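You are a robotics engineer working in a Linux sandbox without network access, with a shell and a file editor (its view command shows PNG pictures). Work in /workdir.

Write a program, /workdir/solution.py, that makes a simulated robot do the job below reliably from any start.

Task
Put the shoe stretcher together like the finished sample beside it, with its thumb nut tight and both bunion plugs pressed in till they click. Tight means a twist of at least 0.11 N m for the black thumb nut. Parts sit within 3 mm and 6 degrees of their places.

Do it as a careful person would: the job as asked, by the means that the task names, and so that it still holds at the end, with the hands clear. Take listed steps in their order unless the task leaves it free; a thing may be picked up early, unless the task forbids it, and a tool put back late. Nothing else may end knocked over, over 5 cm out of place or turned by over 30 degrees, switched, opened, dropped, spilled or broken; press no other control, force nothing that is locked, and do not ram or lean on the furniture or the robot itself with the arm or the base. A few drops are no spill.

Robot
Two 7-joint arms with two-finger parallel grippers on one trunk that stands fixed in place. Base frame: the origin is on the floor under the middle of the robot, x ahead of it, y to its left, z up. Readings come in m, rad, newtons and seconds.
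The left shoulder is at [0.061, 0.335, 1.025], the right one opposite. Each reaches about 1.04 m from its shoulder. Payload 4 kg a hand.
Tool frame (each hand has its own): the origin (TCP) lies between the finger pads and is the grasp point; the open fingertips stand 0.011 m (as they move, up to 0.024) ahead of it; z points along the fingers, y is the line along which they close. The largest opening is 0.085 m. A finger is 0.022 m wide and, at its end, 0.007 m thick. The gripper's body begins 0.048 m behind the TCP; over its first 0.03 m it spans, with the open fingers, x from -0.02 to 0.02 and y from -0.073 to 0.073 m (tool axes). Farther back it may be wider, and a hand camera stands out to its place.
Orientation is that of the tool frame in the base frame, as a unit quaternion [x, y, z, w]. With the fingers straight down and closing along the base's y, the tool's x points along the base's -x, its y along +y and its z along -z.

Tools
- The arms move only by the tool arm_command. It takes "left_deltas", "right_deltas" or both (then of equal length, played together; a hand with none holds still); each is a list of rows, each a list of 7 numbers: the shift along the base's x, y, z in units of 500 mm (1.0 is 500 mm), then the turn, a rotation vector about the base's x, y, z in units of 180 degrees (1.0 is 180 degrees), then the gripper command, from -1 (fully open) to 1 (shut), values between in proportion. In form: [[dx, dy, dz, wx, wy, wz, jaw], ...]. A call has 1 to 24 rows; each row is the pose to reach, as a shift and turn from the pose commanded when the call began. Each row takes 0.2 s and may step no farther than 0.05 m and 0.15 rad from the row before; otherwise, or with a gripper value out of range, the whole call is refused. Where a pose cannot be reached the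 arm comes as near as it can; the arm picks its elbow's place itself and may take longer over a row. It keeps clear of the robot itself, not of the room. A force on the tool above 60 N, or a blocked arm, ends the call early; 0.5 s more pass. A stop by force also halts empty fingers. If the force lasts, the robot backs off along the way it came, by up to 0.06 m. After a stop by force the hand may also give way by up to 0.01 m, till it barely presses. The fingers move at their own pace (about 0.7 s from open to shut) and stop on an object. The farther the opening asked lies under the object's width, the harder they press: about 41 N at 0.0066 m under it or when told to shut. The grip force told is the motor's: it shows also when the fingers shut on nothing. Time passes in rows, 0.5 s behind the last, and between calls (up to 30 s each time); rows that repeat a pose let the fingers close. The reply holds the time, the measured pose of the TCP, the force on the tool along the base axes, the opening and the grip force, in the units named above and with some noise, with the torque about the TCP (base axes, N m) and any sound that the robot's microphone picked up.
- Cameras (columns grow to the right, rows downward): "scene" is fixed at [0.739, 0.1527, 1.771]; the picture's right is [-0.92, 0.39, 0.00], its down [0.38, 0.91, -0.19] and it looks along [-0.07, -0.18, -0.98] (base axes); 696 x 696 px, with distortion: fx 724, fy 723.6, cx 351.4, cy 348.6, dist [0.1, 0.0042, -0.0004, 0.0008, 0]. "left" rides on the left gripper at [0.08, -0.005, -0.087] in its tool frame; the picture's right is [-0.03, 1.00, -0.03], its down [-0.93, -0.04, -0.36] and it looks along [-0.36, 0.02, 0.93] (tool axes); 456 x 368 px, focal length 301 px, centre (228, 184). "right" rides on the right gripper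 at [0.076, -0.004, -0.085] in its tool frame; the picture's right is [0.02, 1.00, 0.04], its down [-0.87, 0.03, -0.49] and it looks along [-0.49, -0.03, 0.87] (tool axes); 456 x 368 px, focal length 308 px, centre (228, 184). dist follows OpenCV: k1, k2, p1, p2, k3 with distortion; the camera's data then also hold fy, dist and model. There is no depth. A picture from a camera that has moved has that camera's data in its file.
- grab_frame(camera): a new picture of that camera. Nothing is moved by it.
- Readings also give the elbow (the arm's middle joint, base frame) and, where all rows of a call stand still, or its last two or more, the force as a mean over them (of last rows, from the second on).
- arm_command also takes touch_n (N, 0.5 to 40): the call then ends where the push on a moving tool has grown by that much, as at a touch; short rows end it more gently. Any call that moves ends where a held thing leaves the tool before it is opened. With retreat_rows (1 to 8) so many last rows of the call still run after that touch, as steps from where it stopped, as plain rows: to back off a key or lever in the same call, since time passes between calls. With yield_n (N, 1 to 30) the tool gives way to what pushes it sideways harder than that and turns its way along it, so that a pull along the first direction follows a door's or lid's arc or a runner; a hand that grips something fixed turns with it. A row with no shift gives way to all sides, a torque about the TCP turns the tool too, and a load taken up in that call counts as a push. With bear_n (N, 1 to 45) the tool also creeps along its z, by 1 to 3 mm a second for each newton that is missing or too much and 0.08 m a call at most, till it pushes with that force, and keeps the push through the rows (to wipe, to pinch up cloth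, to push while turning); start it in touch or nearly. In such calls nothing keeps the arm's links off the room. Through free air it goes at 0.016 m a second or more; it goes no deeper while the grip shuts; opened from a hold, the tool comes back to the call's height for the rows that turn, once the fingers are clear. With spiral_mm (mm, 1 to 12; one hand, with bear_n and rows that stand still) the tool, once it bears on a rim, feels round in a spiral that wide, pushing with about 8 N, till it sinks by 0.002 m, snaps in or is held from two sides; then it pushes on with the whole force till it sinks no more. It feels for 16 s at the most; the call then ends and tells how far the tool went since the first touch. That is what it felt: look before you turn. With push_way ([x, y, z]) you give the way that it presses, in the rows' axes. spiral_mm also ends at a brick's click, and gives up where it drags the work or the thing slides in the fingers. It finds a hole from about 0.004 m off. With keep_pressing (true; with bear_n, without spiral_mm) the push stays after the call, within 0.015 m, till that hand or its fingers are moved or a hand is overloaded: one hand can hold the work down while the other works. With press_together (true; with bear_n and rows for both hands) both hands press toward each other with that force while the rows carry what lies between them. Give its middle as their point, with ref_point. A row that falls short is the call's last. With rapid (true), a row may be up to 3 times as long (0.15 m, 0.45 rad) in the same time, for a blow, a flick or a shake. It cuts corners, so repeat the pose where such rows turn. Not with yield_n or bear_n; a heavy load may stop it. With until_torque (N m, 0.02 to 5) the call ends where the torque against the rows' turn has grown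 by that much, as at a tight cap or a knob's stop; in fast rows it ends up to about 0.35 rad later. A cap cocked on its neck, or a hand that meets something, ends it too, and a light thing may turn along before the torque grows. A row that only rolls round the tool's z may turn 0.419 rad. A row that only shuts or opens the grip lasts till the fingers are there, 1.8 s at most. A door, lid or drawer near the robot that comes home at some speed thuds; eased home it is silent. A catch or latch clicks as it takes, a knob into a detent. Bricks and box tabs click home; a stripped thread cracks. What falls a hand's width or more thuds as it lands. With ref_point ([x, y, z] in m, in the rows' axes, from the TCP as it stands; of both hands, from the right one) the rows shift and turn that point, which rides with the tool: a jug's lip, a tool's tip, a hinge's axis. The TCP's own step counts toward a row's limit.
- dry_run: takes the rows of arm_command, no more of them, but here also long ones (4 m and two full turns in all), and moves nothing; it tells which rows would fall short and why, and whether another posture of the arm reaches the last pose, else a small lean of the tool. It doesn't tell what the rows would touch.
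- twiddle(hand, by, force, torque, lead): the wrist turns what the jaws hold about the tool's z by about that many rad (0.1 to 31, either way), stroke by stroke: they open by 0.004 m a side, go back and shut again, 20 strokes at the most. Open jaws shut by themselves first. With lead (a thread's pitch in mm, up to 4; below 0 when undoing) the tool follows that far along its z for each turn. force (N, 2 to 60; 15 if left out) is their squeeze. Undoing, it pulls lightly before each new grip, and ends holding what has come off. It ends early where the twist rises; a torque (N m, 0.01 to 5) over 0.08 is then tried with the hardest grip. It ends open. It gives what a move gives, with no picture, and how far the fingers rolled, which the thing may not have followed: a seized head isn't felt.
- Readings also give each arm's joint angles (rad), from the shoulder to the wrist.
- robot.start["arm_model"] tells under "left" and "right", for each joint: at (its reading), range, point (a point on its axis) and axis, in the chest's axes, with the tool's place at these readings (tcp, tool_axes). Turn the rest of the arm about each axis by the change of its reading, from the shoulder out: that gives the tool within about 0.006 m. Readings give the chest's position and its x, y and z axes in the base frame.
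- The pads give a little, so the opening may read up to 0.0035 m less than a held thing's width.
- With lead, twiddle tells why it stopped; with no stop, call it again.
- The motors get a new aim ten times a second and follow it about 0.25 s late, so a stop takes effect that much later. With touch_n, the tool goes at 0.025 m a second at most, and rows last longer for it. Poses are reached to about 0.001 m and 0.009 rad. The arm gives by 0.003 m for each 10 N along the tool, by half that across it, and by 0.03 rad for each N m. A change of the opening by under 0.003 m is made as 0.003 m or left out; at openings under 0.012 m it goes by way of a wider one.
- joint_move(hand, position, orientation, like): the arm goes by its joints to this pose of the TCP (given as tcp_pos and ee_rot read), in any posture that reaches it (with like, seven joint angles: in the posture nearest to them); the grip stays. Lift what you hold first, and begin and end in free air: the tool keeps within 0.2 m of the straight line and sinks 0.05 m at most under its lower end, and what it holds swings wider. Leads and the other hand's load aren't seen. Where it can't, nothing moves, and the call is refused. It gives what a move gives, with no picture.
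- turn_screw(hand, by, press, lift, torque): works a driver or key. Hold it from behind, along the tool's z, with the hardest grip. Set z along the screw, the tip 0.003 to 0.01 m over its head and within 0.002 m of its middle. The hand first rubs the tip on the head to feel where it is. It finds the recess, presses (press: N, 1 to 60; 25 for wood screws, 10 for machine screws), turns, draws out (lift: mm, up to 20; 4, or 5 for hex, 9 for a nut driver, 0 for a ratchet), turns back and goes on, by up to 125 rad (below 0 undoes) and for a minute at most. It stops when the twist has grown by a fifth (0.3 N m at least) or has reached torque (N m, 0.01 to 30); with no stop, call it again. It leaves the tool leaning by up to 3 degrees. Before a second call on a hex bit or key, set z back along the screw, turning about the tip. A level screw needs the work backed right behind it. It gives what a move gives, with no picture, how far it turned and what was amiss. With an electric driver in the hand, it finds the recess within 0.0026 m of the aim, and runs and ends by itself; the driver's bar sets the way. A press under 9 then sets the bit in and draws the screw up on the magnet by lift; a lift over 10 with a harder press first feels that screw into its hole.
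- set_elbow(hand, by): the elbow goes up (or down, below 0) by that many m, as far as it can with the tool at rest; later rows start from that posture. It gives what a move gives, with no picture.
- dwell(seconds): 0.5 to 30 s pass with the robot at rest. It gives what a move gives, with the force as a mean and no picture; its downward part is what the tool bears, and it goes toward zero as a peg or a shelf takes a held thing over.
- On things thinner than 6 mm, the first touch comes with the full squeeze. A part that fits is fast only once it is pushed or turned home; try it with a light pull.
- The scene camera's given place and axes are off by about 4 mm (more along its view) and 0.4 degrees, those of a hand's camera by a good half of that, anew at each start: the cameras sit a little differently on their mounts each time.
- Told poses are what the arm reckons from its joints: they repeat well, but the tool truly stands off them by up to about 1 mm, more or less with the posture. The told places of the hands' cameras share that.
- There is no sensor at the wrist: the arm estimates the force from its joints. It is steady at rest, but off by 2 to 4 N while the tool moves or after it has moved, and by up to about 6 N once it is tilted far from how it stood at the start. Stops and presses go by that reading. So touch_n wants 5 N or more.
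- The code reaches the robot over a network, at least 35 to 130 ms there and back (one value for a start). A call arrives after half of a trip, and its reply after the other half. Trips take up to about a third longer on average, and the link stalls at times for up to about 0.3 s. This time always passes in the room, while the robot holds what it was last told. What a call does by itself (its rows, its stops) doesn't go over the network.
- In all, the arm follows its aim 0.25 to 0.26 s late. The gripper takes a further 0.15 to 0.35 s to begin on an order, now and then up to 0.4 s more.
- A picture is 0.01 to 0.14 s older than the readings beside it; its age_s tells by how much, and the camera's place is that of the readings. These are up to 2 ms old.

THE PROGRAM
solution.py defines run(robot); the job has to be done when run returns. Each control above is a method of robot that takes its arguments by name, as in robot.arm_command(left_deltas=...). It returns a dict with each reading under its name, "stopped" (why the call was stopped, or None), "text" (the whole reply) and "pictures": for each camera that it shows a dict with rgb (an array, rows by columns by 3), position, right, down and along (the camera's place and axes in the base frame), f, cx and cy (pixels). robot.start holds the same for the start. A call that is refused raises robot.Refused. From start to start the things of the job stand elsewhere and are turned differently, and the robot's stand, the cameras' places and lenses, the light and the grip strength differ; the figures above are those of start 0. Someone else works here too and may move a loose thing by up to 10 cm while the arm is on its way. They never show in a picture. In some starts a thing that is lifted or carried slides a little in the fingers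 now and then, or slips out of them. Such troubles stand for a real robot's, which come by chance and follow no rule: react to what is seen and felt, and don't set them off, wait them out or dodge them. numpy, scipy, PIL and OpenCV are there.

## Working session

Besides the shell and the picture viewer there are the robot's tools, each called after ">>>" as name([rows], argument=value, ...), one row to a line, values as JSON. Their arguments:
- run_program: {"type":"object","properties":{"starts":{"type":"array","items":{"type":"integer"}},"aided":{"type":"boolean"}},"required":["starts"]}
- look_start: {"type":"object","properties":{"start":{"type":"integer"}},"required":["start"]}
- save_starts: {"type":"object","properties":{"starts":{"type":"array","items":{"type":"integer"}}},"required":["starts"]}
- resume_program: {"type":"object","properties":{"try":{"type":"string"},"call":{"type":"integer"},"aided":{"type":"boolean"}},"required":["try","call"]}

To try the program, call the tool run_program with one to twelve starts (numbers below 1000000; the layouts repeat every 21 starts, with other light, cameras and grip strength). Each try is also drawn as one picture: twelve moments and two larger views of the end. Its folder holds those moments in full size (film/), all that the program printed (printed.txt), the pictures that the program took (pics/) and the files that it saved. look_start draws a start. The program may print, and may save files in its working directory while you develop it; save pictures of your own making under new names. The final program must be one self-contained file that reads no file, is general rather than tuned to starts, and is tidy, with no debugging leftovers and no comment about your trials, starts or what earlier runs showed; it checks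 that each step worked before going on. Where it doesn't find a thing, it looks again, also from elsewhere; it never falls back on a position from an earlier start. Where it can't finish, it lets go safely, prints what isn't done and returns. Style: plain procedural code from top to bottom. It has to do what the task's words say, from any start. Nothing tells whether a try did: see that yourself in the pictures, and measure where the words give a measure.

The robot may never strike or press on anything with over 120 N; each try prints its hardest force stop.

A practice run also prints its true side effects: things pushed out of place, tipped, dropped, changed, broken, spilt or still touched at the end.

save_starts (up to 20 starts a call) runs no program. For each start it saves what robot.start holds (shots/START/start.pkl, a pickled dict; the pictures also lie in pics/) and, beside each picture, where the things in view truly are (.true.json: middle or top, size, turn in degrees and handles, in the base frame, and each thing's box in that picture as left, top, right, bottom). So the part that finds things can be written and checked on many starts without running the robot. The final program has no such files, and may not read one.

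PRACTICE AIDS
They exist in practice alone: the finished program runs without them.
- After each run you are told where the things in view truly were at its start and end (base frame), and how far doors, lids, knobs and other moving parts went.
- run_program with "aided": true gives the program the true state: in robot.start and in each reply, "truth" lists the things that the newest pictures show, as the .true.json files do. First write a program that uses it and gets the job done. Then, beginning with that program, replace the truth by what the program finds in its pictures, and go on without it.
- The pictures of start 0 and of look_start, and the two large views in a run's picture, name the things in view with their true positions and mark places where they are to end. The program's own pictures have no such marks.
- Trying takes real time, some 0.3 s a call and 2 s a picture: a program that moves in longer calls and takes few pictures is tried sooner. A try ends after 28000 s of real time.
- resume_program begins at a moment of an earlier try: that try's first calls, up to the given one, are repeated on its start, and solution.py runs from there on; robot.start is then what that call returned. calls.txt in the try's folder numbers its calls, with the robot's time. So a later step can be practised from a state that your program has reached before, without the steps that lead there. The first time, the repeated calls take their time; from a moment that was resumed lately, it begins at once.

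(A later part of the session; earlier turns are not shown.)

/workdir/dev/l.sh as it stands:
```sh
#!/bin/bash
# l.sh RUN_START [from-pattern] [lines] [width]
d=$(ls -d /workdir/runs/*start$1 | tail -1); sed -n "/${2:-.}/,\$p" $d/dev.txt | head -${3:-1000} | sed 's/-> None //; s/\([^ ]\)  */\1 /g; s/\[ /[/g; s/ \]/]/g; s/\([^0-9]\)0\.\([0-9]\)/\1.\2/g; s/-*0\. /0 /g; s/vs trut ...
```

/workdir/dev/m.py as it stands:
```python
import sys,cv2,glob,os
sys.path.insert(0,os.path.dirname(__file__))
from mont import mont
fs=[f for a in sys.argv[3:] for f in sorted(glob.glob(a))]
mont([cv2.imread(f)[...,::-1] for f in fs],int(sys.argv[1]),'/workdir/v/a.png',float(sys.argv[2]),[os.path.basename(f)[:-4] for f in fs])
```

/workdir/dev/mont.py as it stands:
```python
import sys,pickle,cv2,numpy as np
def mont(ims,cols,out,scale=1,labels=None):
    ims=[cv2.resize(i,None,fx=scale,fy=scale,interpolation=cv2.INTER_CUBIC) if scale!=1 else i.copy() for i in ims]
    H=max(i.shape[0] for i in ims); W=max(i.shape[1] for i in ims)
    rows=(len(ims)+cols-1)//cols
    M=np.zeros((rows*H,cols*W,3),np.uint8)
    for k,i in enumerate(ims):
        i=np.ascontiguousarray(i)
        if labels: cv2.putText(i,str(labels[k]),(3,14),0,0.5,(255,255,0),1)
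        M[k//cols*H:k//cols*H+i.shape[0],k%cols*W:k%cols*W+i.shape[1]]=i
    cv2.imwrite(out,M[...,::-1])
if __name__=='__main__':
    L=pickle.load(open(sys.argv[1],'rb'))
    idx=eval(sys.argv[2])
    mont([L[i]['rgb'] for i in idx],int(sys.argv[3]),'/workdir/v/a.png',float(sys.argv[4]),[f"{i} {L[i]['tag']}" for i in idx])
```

>>> run_program(starts=[740001,740002,740003,740004,740005,740006,740007,740008,740009,740010,740011,740012])

```text
start 740001: the program ran to its end; ended at 1807 s after 964 calls; force stops 0; side effects: none; picture: runs/046_start740001/film.png
truly, at the start (base frame, m): stretcher spindle middle [0.738, 0.176, 0.763], turned -87.0 degrees; long toe block middle [0.701, -0.09, 0.751], turned 116.0 degrees; short toe block middle [0.848, -0.096, 0.751], turned -19.0 degrees; brass bridge plate middle [0.635, 0.291, 0.734], turned -170.0 degrees; heel block middle [0.58, 0.166, 0.755], turned 82.0 degrees; black thumb nut middle [0.596, 0.321, 0.737], turned -65.0 degrees; white bunion plug middle [0.671, 0.153, 0.738], turned 115.0 degrees; white bunion plug middle [0.601, 0.093, 0.738], turned -119.0 degrees; stretcher work board middle [0.747, 0.194, 0.729], turned -84.0 degrees; finished sample stretcher middle [0.849, 0.403, 0.764], turned -84.0 degrees
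truly, at the end (base frame, m): stretcher spindle middle [0.679, -0.046, 0.763], turned -98.0 degrees; long toe block middle [0.688, -0.163, 0.754], turned -98.0 degrees; short toe block middle [0.64, -0.152, 0.754], turned -98.0 degrees; brass bridge plate middle [0.671, -0.109, 0.779], turned -99.0 degrees; heel block middle [0.687, 0.016, 0.755], turned -98.0 degrees; black thumb nut middle [0.671, -0.109, 0.791], turned 22.0 degrees; white bunion plug middle [0.641, -0.164, 0.766], turned 131.0 degrees; white bunion plug middle [0.685, -0.17, 0.765], turned -154.0 degrees
truly, parts that move: white left trainer tongue turns from 0 (shut) to 150 (open) degrees: 100.2 at the start, 100.2 to 100.2 on the way, 100.2 at the end
long toe block: the long toe block has slid in the fingers
short toe block: the short toe block has been moved
heel block: the heel block has slid in the fingers
The shoe stretcher is put together.
END calls 964 clock 1806.8 real 2200

start 740002: the program ran to its end; ended at 1694 s after 912 calls; force stops 0; side effects: none; picture: runs/046_start740002/film.png
truly, at the start (base frame, m): stretcher spindle middle [0.678, -0.086, 0.757], turned -87.0 degrees; long toe block middle [0.768, -0.145, 0.745], turned -86.0 degrees; short toe block middle [0.886, -0.145, 0.745], turned 52.0 degrees; brass bridge plate middle [0.66, 0.272, 0.729], turned -26.0 degrees; heel block middle [0.685, 0.35, 0.75], turned 117.0 degrees; black thumb nut middle [0.614, 0.236, 0.72], turned 45.0 degrees; white bunion plug middle [0.627, 0.115, 0.724], turned 175.0 degrees; white bunion plug middle [0.728, 0.075, 0.733], turned -44.0 degrees; stretcher work board middle [0.81, 0.152, 0.724], turned -83.0 degrees
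truly, at the end (base frame, m): stretcher spindle middle [0.693, -0.08, 0.757], turned -82.0 degrees; long toe block middle [0.734, -0.189, 0.749], turned -82.0 degrees; short toe block middle [0.684, -0.191, 0.749], turned -82.0 degrees; brass bridge plate middle [0.703, -0.142, 0.774], turned -81.0 degrees; heel block middle [0.684, -0.019, 0.75], turned -82.0 degrees; black thumb nut middle [0.702, -0.142, 0.785], turned 130.0 degrees; white bunion plug middle [0.688, -0.202, 0.76], turned -130.0 degrees; white bunion plug middle [0.732, -0.196, 0.76], turned -110.0 degrees
truly, parts that move: white left trainer tongue turns from 0 (shut) to 150 (open) degrees: 133.1 at the start, 133.1 to 133.1 on the way, 133.1 at the end
long toe block: the long toe block has been moved
The shoe stretcher is put together.
END calls 912 clock 1694.3 real 2122

start 740003: the program ran to its end; ended at 1480 s after 817 calls; force stops 0; side effects: none; picture: runs/046_start740003/film.png
truly, at the start (base frame, m): stretcher spindle middle [0.723, -0.017, 0.753], turned -95.0 degrees; long toe block middle [0.767, -0.287, 0.741], turned 76.0 degrees; short toe block middle [0.657, -0.277, 0.741], turned -75.0 degrees; brass bridge plate middle [0.606, 0.139, 0.726], turned -7.0 degrees; heel block middle [0.69, 0.201, 0.746], turned 144.0 degrees; black thumb nut middle [0.54, -0.023, 0.723], turned -165.0 degrees; white bunion plug middle [0.601, -0.04, 0.734], turned 51.0 degrees; white bunion plug middle [0.565, -0.179, 0.729], turned 171.0 degrees
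truly, at the end (base frame, m): stretcher spindle middle [0.67, -0.096, 0.753], turned -94.0 degrees; long toe block middle [0.686, -0.209, 0.745], turned -94.0 degrees; short toe block middle [0.638, -0.201, 0.745], turned -95.0 degrees; brass bridge plate middle [0.666, -0.157, 0.769], turned 86.0 degrees; heel block middle [0.674, -0.035, 0.746], turned -95.0 degrees; black thumb nut middle [0.665, -0.157, 0.78], turned 149.0 degrees; white bunion plug middle [0.639, -0.212, 0.756], turned 55.0 degrees; white bunion plug middle [0.683, -0.216, 0.755], turned -162.0 degrees
truly, parts that move: white left trainer tongue turns from 0 (shut) to 150 (open) degrees: 142.9 at the start, 142.9 to 142.9 on the way, 142.9 at the end
long toe block: the long toe block has slipped out of the right hand
The shoe stretcher is put together.
END calls 816 clock 1480.2 real 1917

start 740004: the program ran to its end; ended at 1369 s after 746 calls; force stops 0; side effects: none; picture: runs/046_start740004/film.png
truly, at the start (base frame, m): stretcher spindle middle [0.75, -0.1, 0.754], turned -73.0 degrees; long toe block middle [0.788, -0.344, 0.742], turned 75.0 degrees; short toe block middle [0.696, -0.31, 0.742], turned -96.0 degrees; brass bridge plate middle [0.625, 0.088, 0.727], turned -170.0 degrees; heel block middle [0.548, 0.046, 0.736], turned 164.0 degrees; black thumb nut middle [0.621, 0.025, 0.729], turned -2.0 degrees; white bunion plug middle [0.588, -0.058, 0.73], turned 44.0 degrees; white bunion plug middle [0.604, -0.113, 0.73], turned 19.0 degrees; stretcher work board middle [0.74, -0.052, 0.722], turned -90.0 degrees; finished sample stretcher middle [0.858, 0.134, 0.755], turned -90.0 degrees
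truly, at the end (base frame, m): stretcher spindle middle [0.695, -0.052, 0.754], turned -91.0 degrees; long toe block middle [0.715, -0.163, 0.746], turned -92.0 degrees; short toe block middle [0.668, -0.157, 0.746], turned -92.0 degrees; brass bridge plate middle [0.693, -0.112, 0.769], turned 88.0 degrees; heel block middle [0.696, 0.007, 0.747], turned -91.0 degrees; black thumb nut middle [0.693, -0.113, 0.78], turned -117.0 degrees; white bunion plug middle [0.713, -0.169, 0.757], turned -55.0 degrees; white bunion plug middle [0.67, -0.168, 0.756], turned -56.0 degrees
truly, parts that move: white left trainer tongue turns from 0 (shut) to 150 (open) degrees: 143.5 at the start, 143.5 to 143.5 on the way, 143.5 at the end
The shoe stretcher is put together.
END calls 746 clock 1368.7 real 1769

start 740005: the program ran to its end; ended at 1562 s after 849 calls; force stops 0; side effects: none; picture: runs/046_start740005/film.png
truly, at the start (base frame, m): stretcher spindle middle [0.697, -0.071, 0.754], turned -100.0 degrees; long toe block middle [0.596, -0.347, 0.742], turned 91.0 degrees; short toe block middle [0.707, -0.338, 0.742], turned -107.0 degrees; brass bridge plate middle [0.587, 0.072, 0.727], turned 173.0 degrees; heel block middle [0.595, 0.165, 0.747], turned 100.0 degrees; black thumb nut middle [0.536, 0.042, 0.729], turned -32.0 degrees; white bunion plug middle [0.571, -0.075, 0.73], turned -60.0 degrees; white bunion plug middle [0.496, -0.199, 0.719], turned 106.0 degrees
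truly, at the end (base frame, m): stretcher spindle middle [0.699, -0.072, 0.754], turned -99.0 degrees; long toe block middle [0.705, -0.186, 0.746], turned -99.0 degrees; short toe block middle [0.658, -0.174, 0.746], turned -99.0 degrees; brass bridge plate middle [0.69, -0.133, 0.77], turned 81.0 degrees; heel block middle [0.708, -0.013, 0.747], turned -100.0 degrees; black thumb nut middle [0.689, -0.133, 0.781], turned 60.0 degrees; white bunion plug middle [0.702, -0.192, 0.756], turned -169.0 degrees; white bunion plug middle [0.659, -0.185, 0.756], turned -126.0 degrees
truly, parts that move: white left trainer tongue turns from 0 (shut) to 150 (open) degrees: 146.7 at the start, 146.7 to 146.7 on the way, 146.7 at the end
heel block: the spindle has been moved
heel block: the spindle has been moved
The shoe stretcher is put together.
END calls 849 clock 1561.5 real 1984

start 740006: the program ran to its end; ended at 1555 s after 815 calls; force stops 0; side effects: none; picture: runs/046_start740006/film.png
truly, at the start (base frame, m): stretcher spindle middle [0.686, 0.087, 0.768], turned -69.0 degrees; long toe block middle [0.637, -0.16, 0.756], turned 33.0 degrees; short toe block middle [0.755, -0.165, 0.756], turned -166.0 degrees; brass bridge plate middle [0.551, 0.247, 0.74], turned -21.0 degrees; heel block middle [0.68, 0.433, 0.761], turned -138.0 degrees; black thumb nut middle [0.532, 0.172, 0.743], turned -61.0 degrees; white bunion plug middle [0.548, 0.029, 0.744], turned -36.0 degrees; white bunion plug middle [0.534, -0.036, 0.744], turned 12.0 degrees; stretcher work board middle [0.686, 0.127, 0.735], turned -88.0 degrees
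truly, at the end (base frame, m): stretcher spindle middle [0.635, 0.003, 0.768], turned -99.0 degrees; long toe block middle [0.642, -0.113, 0.76], turned -99.0 degrees; short toe block middle [0.594, -0.101, 0.76], turned -99.0 degrees; brass bridge plate middle [0.625, -0.059, 0.785], turned 81.0 degrees; heel block middle [0.645, 0.064, 0.761], turned -99.0 degrees; black thumb nut middle [0.625, -0.059, 0.796], turned 71.0 degrees; white bunion plug middle [0.594, -0.112, 0.771], turned -117.0 degrees; white bunion plug middle [0.638, -0.119, 0.771], turned -151.0 degrees
truly, parts that move: white left trainer tongue turns from 0 (shut) to 150 (open) degrees: 133.8 at the start, 133.8 to 133.8 on the way, 133.8 at the end
The shoe stretcher is put together.
END calls 815 clock 1555.1 real 1943

start 740007: the program ran to its end; ended at 1573 s after 860 calls; force stops 0; side effects: none; picture: runs/046_start740007/film.png
truly, at the start (base frame, m): stretcher spindle middle [0.731, -0.046, 0.761], turned -97.0 degrees; long toe block middle [0.752, -0.35, 0.748], turned 42.0 degrees; short toe block middle [0.624, -0.3, 0.748], turned -69.0 degrees; brass bridge plate middle [0.62, 0.111, 0.732], turned 12.0 degrees; heel block middle [0.688, 0.219, 0.753], turned -180.0 degrees; black thumb nut middle [0.635, -0.073, 0.734], turned -48.0 degrees; white bunion plug middle [0.532, -0.074, 0.724], turned 78.0 degrees; white bunion plug middle [0.546, -0.183, 0.735], turned 41.0 degrees; stretcher work board middle [0.721, -0.043, 0.727], turned -93.0 degrees; finished sample stretcher middle [0.856, 0.148, 0.762], turned -93.0 degrees
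truly, at the end (base frame, m): stretcher spindle middle [0.732, -0.046, 0.761], turned -96.0 degrees; long toe block middle [0.745, -0.163, 0.752], turned -96.0 degrees; short toe block middle [0.695, -0.153, 0.752], turned -96.0 degrees; brass bridge plate middle [0.726, -0.108, 0.777], turned -96.0 degrees; heel block middle [0.739, 0.018, 0.753], turned -96.0 degrees; black thumb nut middle [0.726, -0.109, 0.788], turned -9.0 degrees; white bunion plug middle [0.697, -0.166, 0.763], turned -109.0 degrees; white bunion plug middle [0.742, -0.17, 0.764], turned -152.0 degrees
truly, parts that move: white left trainer tongue turns from 0 (shut) to 150 (open) degrees: 110.9 at the start, 110.9 to 110.9 on the way, 110.9 at the end
long toe block: the long toe block has slid in the fingers
long toe block: the long toe block has slipped out of the right hand
thumb nut: the thumb nut has slid in the fingers
The shoe stretcher is put together.
END calls 859 clock 1572.6 real 1945

start 740008: the program ran to its end; ended at 1554 s after 794 calls; force stops 0; side effects: none; picture: runs/046_start740008/film.png
truly, at the start (base frame, m): stretcher spindle middle [0.699, 0.021, 0.754], turned -85.0 degrees; long toe block middle [0.654, -0.255, 0.742], turned -165.0 degrees; short toe block middle [0.777, -0.234, 0.742], turned -63.0 degrees; brass bridge plate middle [0.563, 0.169, 0.727], turned 177.0 degrees; heel block middle [0.525, 0.111, 0.747], turned 122.0 degrees; black thumb nut middle [0.542, -0.032, 0.729], turned 46.0 degrees; white bunion plug middle [0.609, -0.02, 0.73], turned 35.0 degrees; white bunion plug middle [0.508, -0.071, 0.719], turned 17.0 degrees; stretcher work board middle [0.687, 0.022, 0.722], turned -86.0 degrees
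truly, at the end (base frame, m): stretcher spindle middle [0.679, -0.083, 0.754], turned -91.0 degrees; long toe block middle [0.701, -0.195, 0.746], turned -91.0 degrees; short toe block middle [0.653, -0.19, 0.746], turned -91.0 degrees; brass bridge plate middle [0.677, -0.145, 0.77], turned 88.0 degrees; heel block middle [0.68, -0.021, 0.747], turned -91.0 degrees; black thumb nut middle [0.678, -0.145, 0.781], turned -166.0 degrees; white bunion plug middle [0.699, -0.202, 0.757], turned -51.0 degrees; white bunion plug middle [0.655, -0.201, 0.757], turned 145.0 degrees
truly, parts that move: white left trainer tongue turns from 0 (shut) to 150 (open) degrees: 130.7 at the start, 130.7 to 130.7 on the way, 130.7 at the end
The shoe stretcher is put together.
END calls 794 clock 1554.1 real 1911

start 740009: the program ran to its end; ended at 1572 s after 854 calls; force stops 0; side effects: none; picture: runs/046_start740009/film.png
truly, at the start (base frame, m): stretcher spindle middle [0.713, -0.03, 0.769], turned -78.0 degrees; long toe block middle [0.742, -0.344, 0.757], turned -155.0 degrees; short toe block middle [0.608, -0.314, 0.757], turned 105.0 degrees; brass bridge plate middle [0.604, 0.127, 0.74], turned -161.0 degrees; heel block middle [0.719, 0.192, 0.762], turned 166.0 degrees; black thumb nut middle [0.541, -0.008, 0.743], turned 149.0 degrees; white bunion plug middle [0.617, -0.065, 0.744], turned 135.0 degrees; white bunion plug middle [0.533, -0.216, 0.744], turned -28.0 degrees; stretcher work board middle [0.71, -0.036, 0.735], turned -94.0 degrees; finished sample stretcher middle [0.849, 0.154, 0.77], turned -94.0 degrees
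truly, at the end (base frame, m): stretcher spindle middle [0.684, -0.07, 0.769], turned -96.0 degrees; long toe block middle [0.696, -0.189, 0.761], turned -96.0 degrees; short toe block middle [0.646, -0.178, 0.761], turned -96.0 degrees; brass bridge plate middle [0.677, -0.133, 0.786], turned -96.0 degrees; heel block middle [0.691, -0.006, 0.762], turned -97.0 degrees; black thumb nut middle [0.677, -0.134, 0.797], turned -70.0 degrees; white bunion plug middle [0.693, -0.195, 0.772], turned -151.0 degrees; white bunion plug middle [0.648, -0.19, 0.772], turned -152.0 degrees
truly, parts that move: white left trainer tongue turns from 0 (shut) to 150 (open) degrees: 132.3 at the start, 132.3 to 132.3 on the way, 132.3 at the end
heel block: the heel block has slipped out of the left hand
heel block: the heel block has slipped out of the left hand
The shoe stretcher is put together.
END calls 852 clock 1572.3 real 2013

start 740010: the program ran to its end; ended at 1463 s after 745 calls; force stops 0; side effects: none; picture: runs/046_start740010/film.png
truly, at the start (base frame, m): stretcher spindle middle [0.668, -0.046, 0.76], turned -93.0 degrees; long toe block middle [0.581, -0.292, 0.748], turned -104.0 degrees; short toe block middle [0.696, -0.297, 0.748], turned 85.0 degrees; brass bridge plate middle [0.537, 0.145, 0.732], turned -30.0 degrees; heel block middle [0.629, 0.269, 0.752], turned -27.0 degrees; black thumb nut middle [0.593, 0.015, 0.734], turned -89.0 degrees; white bunion plug middle [0.473, -0.056, 0.724], turned 55.0 degrees; white bunion plug middle [0.488, -0.17, 0.735], turned -169.0 degrees; stretcher work board middle [0.66, -0.003, 0.727], turned -94.0 degrees; finished sample stretcher middle [0.793, 0.181, 0.761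], turned -94.0 degrees
truly, at the end (base frame, m): stretcher spindle middle [0.668, -0.047, 0.76], turned -93.0 degrees; long toe block middle [0.686, -0.16, 0.751], turned -93.0 degrees; short toe block middle [0.638, -0.153, 0.751], turned -93.0 degrees; brass bridge plate middle [0.665, -0.109, 0.776], turned -93.0 degrees; heel block middle [0.671, 0.014, 0.752], turned -93.0 degrees; black thumb nut middle [0.665, -0.109, 0.787], turned 87.0 degrees; white bunion plug middle [0.64, -0.165, 0.762], turned 179.0 degrees; white bunion plug middle [0.684, -0.167, 0.762], turned 174.0 degrees
truly, parts that move: white left trainer tongue turns from 0 (shut) to 150 (open) degrees: 136.9 at the start, 136.9 to 136.9 on the way, 136.9 at the end
first plug: the right arm fell short
The shoe stretcher is put together.
END calls 744 clock 1462.6 real 1824

start 740011: the program ran to its end; ended at 1467 s after 773 calls; force stops 0; side effects: none; picture: runs/046_start740011/film.png
truly, at the start (base frame, m): stretcher spindle middle [0.684, 0.067, 0.764], turned -98.0 degrees; long toe block middle [0.652, -0.172, 0.752], turned 91.0 degrees; short toe block middle [0.751, -0.179, 0.752], turned 45.0 degrees; brass bridge plate middle [0.57, 0.198, 0.737], turned 179.0 degrees; heel block middle [0.586, 0.401, 0.757], turned 94.0 degrees; black thumb nut middle [0.529, 0.113, 0.739], turned -75.0 degrees; white bunion plug middle [0.6, 0.044, 0.74], turned -79.0 degrees; white bunion plug middle [0.552, -0.019, 0.74], turned 139.0 degrees; stretcher work board middle [0.693, 0.083, 0.732], turned -86.0 degrees
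truly, at the end (base frame, m): stretcher spindle middle [0.684, 0.066, 0.764], turned -98.0 degrees; long toe block middle [0.692, -0.047, 0.756], turned -98.0 degrees; short toe block middle [0.646, -0.035, 0.756], turned -99.0 degrees; brass bridge plate middle [0.675, 0.006, 0.78], turned -99.0 degrees; heel block middle [0.693, 0.126, 0.757], turned -98.0 degrees; black thumb nut middle [0.676, 0.006, 0.791], turned 178.0 degrees; white bunion plug middle [0.689, -0.053, 0.767], turned -156.0 degrees; white bunion plug middle [0.646, -0.047, 0.766], turned -28.0 degrees
truly, parts that move: white left trainer tongue turns from 0 (shut) to 150 (open) degrees: 108.6 at the start, 108.6 to 108.6 on the way, 108.6 at the end
The shoe stretcher is put together.
END calls 773 clock 1467.1 real 1898

start 740012: the program ran to its end; ended at 1409 s after 705 calls; force stops 0; side effects: none; picture: runs/046_start740012/film.png
truly, at the start (base frame, m): stretcher spindle middle [0.678, 0.003, 0.756], turned -92.0 degrees; long toe block middle [0.76, -0.278, 0.744], turned -53.0 degrees; short toe block middle [0.648, -0.242, 0.744], turned 134.0 degrees; brass bridge plate middle [0.552, 0.156, 0.728], turned 168.0 degrees; heel block middle [0.594, 0.046, 0.749], turned -16.0 degrees; black thumb nut middle [0.518, -0.001, 0.73], turned 4.0 degrees; white bunion plug middle [0.547, -0.076, 0.731], turned 90.0 degrees; white bunion plug middle [0.552, -0.113, 0.731], turned -96.0 degrees; stretcher work board middle [0.684, 0.021, 0.723], turned -86.0 degrees; finished sample stretcher middle [0.79, 0.223, 0.757], turned -86.0 degrees
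truly, at the end (base frame, m): stretcher spindle middle [0.678, 0.002, 0.756], turned -92.0 degrees; long toe block middle [0.698, -0.112, 0.748], turned -92.0 degrees; short toe block middle [0.65, -0.106, 0.748], turned -92.0 degrees; brass bridge plate middle [0.676, -0.061, 0.772], turned 89.0 degrees; heel block middle [0.679, 0.064, 0.749], turned -91.0 degrees; black thumb nut middle [0.676, -0.061, 0.783], turned 136.0 degrees; white bunion plug middle [0.696, -0.119, 0.759], turned -164.0 degrees; white bunion plug middle [0.652, -0.117, 0.758], turned 138.0 degrees
truly, parts that move: white left trainer tongue turns from 0 (shut) to 150 (open) degrees: 108.6 at the start, 108.6 to 108.6 on the way, 108.6 at the end
The shoe stretcher is put together.
END calls 705 clock 1408.6 real 1833
```

```bash
cd /workdir && dev/l.sh 740005 "fit_part(heel" 70 130 | grep -E "measure\(spindle|sight_spindle|put_on|lower 7|miss|moved$" | head -30; for s in 01 02 03 04 06 07 08 09 10 11 12; do echo == $s; dev/l.sh 7400$s "fit_part(heel" 300 110 | awk '/fit_part\(bridge/{exit} 1' | grep -E "sight_spindle|put_on\(|lower 7" | sed 's/sight_spindle(heel)//; s/, \[-12.*//' | tr -s ' ' | tr '\n' '|'; echo; done
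```

```text
 note_missing() -> .
  measure(spindle) -> ([691.2 -132.9 723.] r[0 0 -98.3], .7467, 1) share .75 moved [0 2.1 -1.1] r[0 0 .2] o031
  measure(spindle) -> ([691.2 -132.9 723.] r[0 0 -98.3], .7478, 1) share .75 moved [-.2 -.6 .7] r[0 0 -.1] o032
  measure(spindle) -> ([691.2 -132.9 723.] r[0 0 -98.3], .7468, 1) share .75 moved [0 -.7 0.] r[0 0 -.8] o033
 put_on(left, G<[4.7 0 46.4] r[0 148.5 0.] c.6 o69>, [-122.4 0 0.] r[0 0 -0.]) #196 t=318.5
  sight_spindle(heel) share .42 moved [-.6 -.7 .2] r[0 0 -0.] o039
   miss [1.6 .2 9.]
  sight_spindle(heel) share .50 moved [.1 0 -0.] r[0 0 0.] o041
   miss [.2 -.2 34.3]
  lower 7N -> False left [.3 -.1 2.2] dF [-.3 -1. 3.5] #214
  sight_spindle(heel) -> RAISED share .35 moved [-1.3 0 0.] r[0 0 -0.] o043
 put_on -> RAISED
heel: the spindle has been moved
 note_missing() -> . +spindle [691. -133.]
  measure(spindle) -> ([691.3 -132.6 723.] r[0 0 -98.3], .7501, 1) share .75 moved [-.5 .3 .7] r[0 0 .4] o044
  measure(spindle) -> ([691.3 -132.6 722.9] r[0 0 -98.3], .7499, 1) share .75 moved [-.2 -.6 .7] r[0 0 -.1] o045
  measure(spindle) -> ([691.3 -132.6 722.9] r[0 0 -98.3], .7506, 1) share .75 moved [0 0 2.5] r[0 0 0.] o046
 put_on(left, G<[4.7 0 46.4] r[0 148.5 0.] c.6 o69>, [-122.4 0 0.] r[0 0 0.]) #266 t=428.7
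  sight_spindle(heel) share .42 moved [-.5 -.6 0.] r[0 0 -0.] o052
   miss [.9 .7 8.9]
  sight_spindle(heel) share .49 moved [.5 0 -0.] r[0 0 -0.] o054
   miss [0 0 33.8]
  lower 7N -> False left [.3 -.4 2.3] dF [-1.3 .1 4.6] #282
  sight_spindle(heel) -> RAISED share .26 moved [-1.1 0 0.] r[0 0 -0.] o056
 put_on -> RAISED
heel: the spindle has been moved
 note_missing() -> . +spindle [691. -133.]
  measure(spindle) -> ([691.5 -132.7 722.8] r[0 0 -98.4], .745, 1) share .74 moved [-.4 .2 .6] r[0 0 .4] o057
== 01
 put_on(left, G<[8.2 0 46.1] r[0 180 0.] c.0 o71>| put_on(left, G<[8.2 0 46.1] r[0 180 0.] c.0 o71>| share .59 moved [1.9 -1.5 -0.] r[0 0 -0.] o066| share .60 moved [-.2 0 0.] r[0 0 -.2] o068| lower 7N -> False left [.6 .1 1.5] dF [-.8 -.5 2.6] #441| share .61 moved [-.4 .2 -0.] r[0 0 -.2] o070| share .55 moved [-1.1 2.5 -1.1] r[0 0 .4] o071|
== 02
 put_on(left, G<[9.2 0 47.] r[0 162.8 0.] c.5 o70>| share .61 moved [2.1 2.1 -.6] r[0 0 -0.] o058| share .63 moved [.1 .2 0.] r[0 0 -.2] o060| lower 7N -> False left [.6 -.1 2.1] dF [-2.9 1.3 2.5] #378| share .54 moved [0 .1 0.] r[0 0 -.1] o062| share .55 moved [0 .1 -.3] r[0 0 .1] o063|
== 03
 put_on(left, G<[0 .8 55.4] r[-118. -118. -17.8] c1.5 o65>| share .62 moved [2. .6 -1.3] r[0 0 -0.] o049| share .60 moved [.1 0 0.] r[0 0 -.1] o051| lower 7N -> False left [.4 -.2 2.7] dF [-.1 .7 4.8] #295| share .64 moved [.1 .1 0.] r[0 0 -.1] o053| share .55 moved [-2. -2. 1.9] r[0 0 -0.] o054|
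== 04
 put_on(right, G<[6.8 0 46.5] r[0 -162.8 -0.] c.4 o68>| share .54 moved [3.2 1.9 -.5] r[0 0 -0.] o045| share .59 moved [0 .1 -0.] r[0 0 -.1] o047| lower 7N -> True left [.2 -.1 3.7] dF [1.1 -1. 3.6] #262| share .49 moved [.1 -.1 -0.] r[0 0 .1] o049| share .60 moved [1.8 2.7 1.] r[0 0 .1] o050|
== 06
 put_on(left, G<[8.1 0 45.9] r[180 0 0.] c.3 o70>| share .64 moved [-3.6 .6 -1.8] r[0 0 0.] o042| share .59 moved [.1 .5 -0.] r[0 0 -.6] o044| lower 7N -> False left [.6 -.2 2.5] dF [-.8 1.6 4.4] #259| share .59 moved [.2 .2 0.] r[0 0 -.2] o046| share .49 moved [2.4 2.3 .3] r[0 0 .2] o047|
== 07
 put_on(left, G<[0 .9 56.3] r[-118. -118. -17.8] c.9 o67>| share .58 moved [1.5 1.6 -.2] r[0 0 -0.] o056| share .62 moved [-.1 0 0.] r[0 0 -0.] o058| lower 7N -> False left [.3 -.2 2.6] dF [0 -1.2 4.9] #322| share .45 moved [.2 .1 -0.] r[0 0 -.1] o060| share .48 moved [-1.8 -2.5 1.1] r[0 0 .1] o061|
== 08
 put_on(left, G<[9. 0 46.8] r[0 162.8 0.] c.3 o69>| share .61 moved [-2.7 1.2 1.] r[0 0 -0.] o039| share .65 moved [-.2 .2 0.] r[0 0 -.3] o041| lower 7N -> False left [.2 -.6 .8] dF [-.2 -.3 5.2] #211| share .73 moved [-.1 0 -0.] r[0 0 -.1] o043| share .59 moved [-1.6 2.5 -.6] r[0 0 .2] o044|
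== 09
 put_on(left, G<[0 .9 56.6] r[-118. -118. -17.8] c1.3 o68>| put_on(left, G<[0 .9 56.6] r[-118. -118. -17.8] c1.2 o68>| put_on(right, G<[11.3 0 47.3] r[0 -148.5 -0.] c.8 o72>| share .47 moved [2.8 -2.8 -.7] r[0 0 0.] o059| share .49 moved [0 0 -0.] r[0 0 0.] o061| lower 7N -> False left [.4 -.1 3.] dF [-1.3 -.8 5.6] #357| share .51 moved [.2 0 0.] r[0 0 -0.] o063| share .60 moved [2.3 -2.3 .8] r[0 0 .1] o064|
== 10
 put_on(left, G<[8. 0 45.7] r[180 0 0.] c.0 o69>| share .76 moved [2.5 -2.1 -.7] r[0 0 -0.] o039| share .74 moved [.2 0 0.] r[0 0 0.] o041| lower 7N -> False left [.4 -.5 2.4] dF [-.7 .1 1.9] #227| share .50 moved [.1 .2 -0.] r[0 0 -.3] o043| share .58 moved [2.2 -3.3 .5] r[0 0 -.1] o044|
== 11
 put_on(left, G<[7.8 0 45.4] r[0 180 0.] c.0 o68>| share .54 moved [-1.4 1.1 -.3] r[0 0 -0.] o039| share .55 moved [-.2 0 0.] r[0 0 .1] o041| lower 7N -> True left [-.4 .2 2.8] dF [-.4 0 3.8] #212| share .49 moved [.2 0 -0.] r[0 0 -0.] o043| share .56 moved [1. -.6 -.2] r[0 0 -.1] o044|
== 12
 put_on(left, G<[8. 0 45.8] r[180 0 0.] c.0 o70>| share .64 moved [2.4 1.1 -.4] r[0 0 0.] o039| share .61 moved [.1 .1 0.] r[0 0 -.2] o041| lower 7N -> False left [.4 -.6 1.6] dF [-.1 .1 1.3] #217| share .59 moved [.6 0 -0.] r[0 0 -.1] o043| share .61 moved [-3.5 2.7 -.6] r[0 0 .3] o044|
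```

```bash
cd /workdir && dev/l.sh 740010 "fit_part(first" 40 170 | head -30
```

```text
fit_part(first plug) #459 t=950.7
 note_missing() -> .
 inspect(first plug) #461 t=960.1
  measure(first plug) -> ([488. -175.6 735.7] r[-113.2 24.9 112.5], .9612, 1) share .96 moved [.4 3.5 -.3] r[-2.8 .2 -.8] o078
  measure(first plug) -> ([488. -175.6 735.8] r[-113.5 25.4 112.7], .9625, 1) share .96 moved [2.5 0 0.] r[0 .1 .5] o079
 inspect -> .
 take(right, first plug, G<[18.7 0 15.7] r[0 -104.9 -0.] c.6 o33>) #471 t=971.7
  lower 8N -> False left [.2 -.2 -.8] dF [-.3 -1.2 1.7] #486
 take share .95 moved [-.4 .1 -.2] r[.1 0 -0.] o080
 put_on(right, G<[18.7 0 15.7] r[0 -104.9 -0.] c.6 o33>, [57.3 22. 30.1] r[0 0 -60.]) #490 t=999.0
  check_hold(right) share .91 moved [0 0 -0.] r[0 0 0.] o081
  check_hold(right) share .91 moved [0 0 -0.] r[0 0 0.] o082
  sight_spindle(first plug) share .70 moved [2.7 -2.3 -.9] r[0 0 .2] o083
   miss [.2 -.9 11.2]
  lower 10N -> False left [.2 .4 -.1] dF [.7 .4 -2.1] #506
  check_hold(right) share .80 moved [0 0 -0.] r[0 0 0.] o084
  sight_spindle(first plug) share .92 moved [-.2 -.1 0.] r[0 0 -0.] o085
   miss [-.1 .2 12.]
  lower 12N -> True left [-.3 .6 17.8] dF [-4.1 -.9 -.3] #513
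  check_hold(right) share .78 moved [0 0 -0.] r[0 0 0.] o086
  sight_spindle(first plug) share .91 moved [-.8 .1 0.] r[0 0 0.] o087
   miss [.4 -.5 5.9]
 off_seat(first plug) #517 t=1035.2
  FOLLOW right at [677. -160 839.] r[-167.1 27.9 1.4] [.63 1.14 -.81] goal [667.1 -157.5 839.5] r[-123.4 103.5 28.2] [.64 1.15 -1.63] [.672 1.36 1.62 1.101 1.562 -1.773 -
 off_seat -> RAISED
fit_part -> RAISED
first plug: the right arm fell short
clear_hands() #527 t=1055.8
clearing the right hand: the robot refused joint_move: it found no way there; nothing moved
   #530 joint_move right [380.3 -449.9 980.2] r[0 180 -.4] F[.2 .6 -.8] M[-.16 .09 .07] q[-1.323 .815 -1.73 1.887 .812 1.468 2.557] []
```

```bash
cd /workdir && python3 dev/m.py 3 0.66 runs/046_start740005/o039* runs/046_start740005/o043* runs/046_start740005/o056*; dev/l.sh 740010 "FOLLOW right" 22 250
```

```text
  FOLLOW right at [677. -160 839.] r[-167.1 27.9 1.4] [.63 1.14 -.81] goal [667.1 -157.5 839.5] r[-123.4 103.5 28.2] [.64 1.15 -1.63] [.672 1.36 1.62 1.101 1.562 -1.773 -3.056]
 off_seat -> RAISED
fit_part -> RAISED
first plug: the right arm fell short
clear_hands() #527 t=1055.8
clearing the right hand: the robot refused joint_move: it found no way there; nothing moved
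   #530 joint_move right [380.3 -449.9 980.2] r[0 180 -.4] F[.2 .6 -.8] M[-.16 .09 .07] q[-1.323 .815 -1.73 1.887 .812 1.468 2.557] []
fit_part(first plug) #530 t=1079.1
 off_seat(first plug) #530 t=1079.1
  sight_spindle(first plug) share .79 moved [-2.1 -2.7 .8] r[0 0 -.2] o088
 off_seat -> [0 0 5.7] r[-.1 .4 -.1] share .97 moved [0 0 3.] r[-.1 .4 -.1] o089
 press_home(first plug, [0 0 5.7] r[-.1 .4 -.1]) #540 t=1100.9
  sight_spindle(first plug) share .81 moved [-2.5 2.4 -.2] r[0 0 0.] o090
   #567 arm_command right [681.9 -166.8 795.5] r[175.1 41.6 -.4] F[1.9 3. 21.1] M[-.47 .05 .22] q[-.035 1.169 -.819 .965 .778 1.276 -.176] ['heard: snap']
 off_seat(first plug) #569 t=1145.3
  sight_spindle(first plug) share .76 moved [2.8 1.8 .1] r[0 0 .5] o091
 off_seat -> [.1 0 -.2] r[-.2 1. .4] share .96 moved [.1 0 -5.5] r[-.2 1. .4] o092
The first plug has clicked home.
fit_part -> True
fit_part(second plug) #581 t=1168.5
 note_missing() -> .
 inspect(spindle) #584 t=1182.5
```

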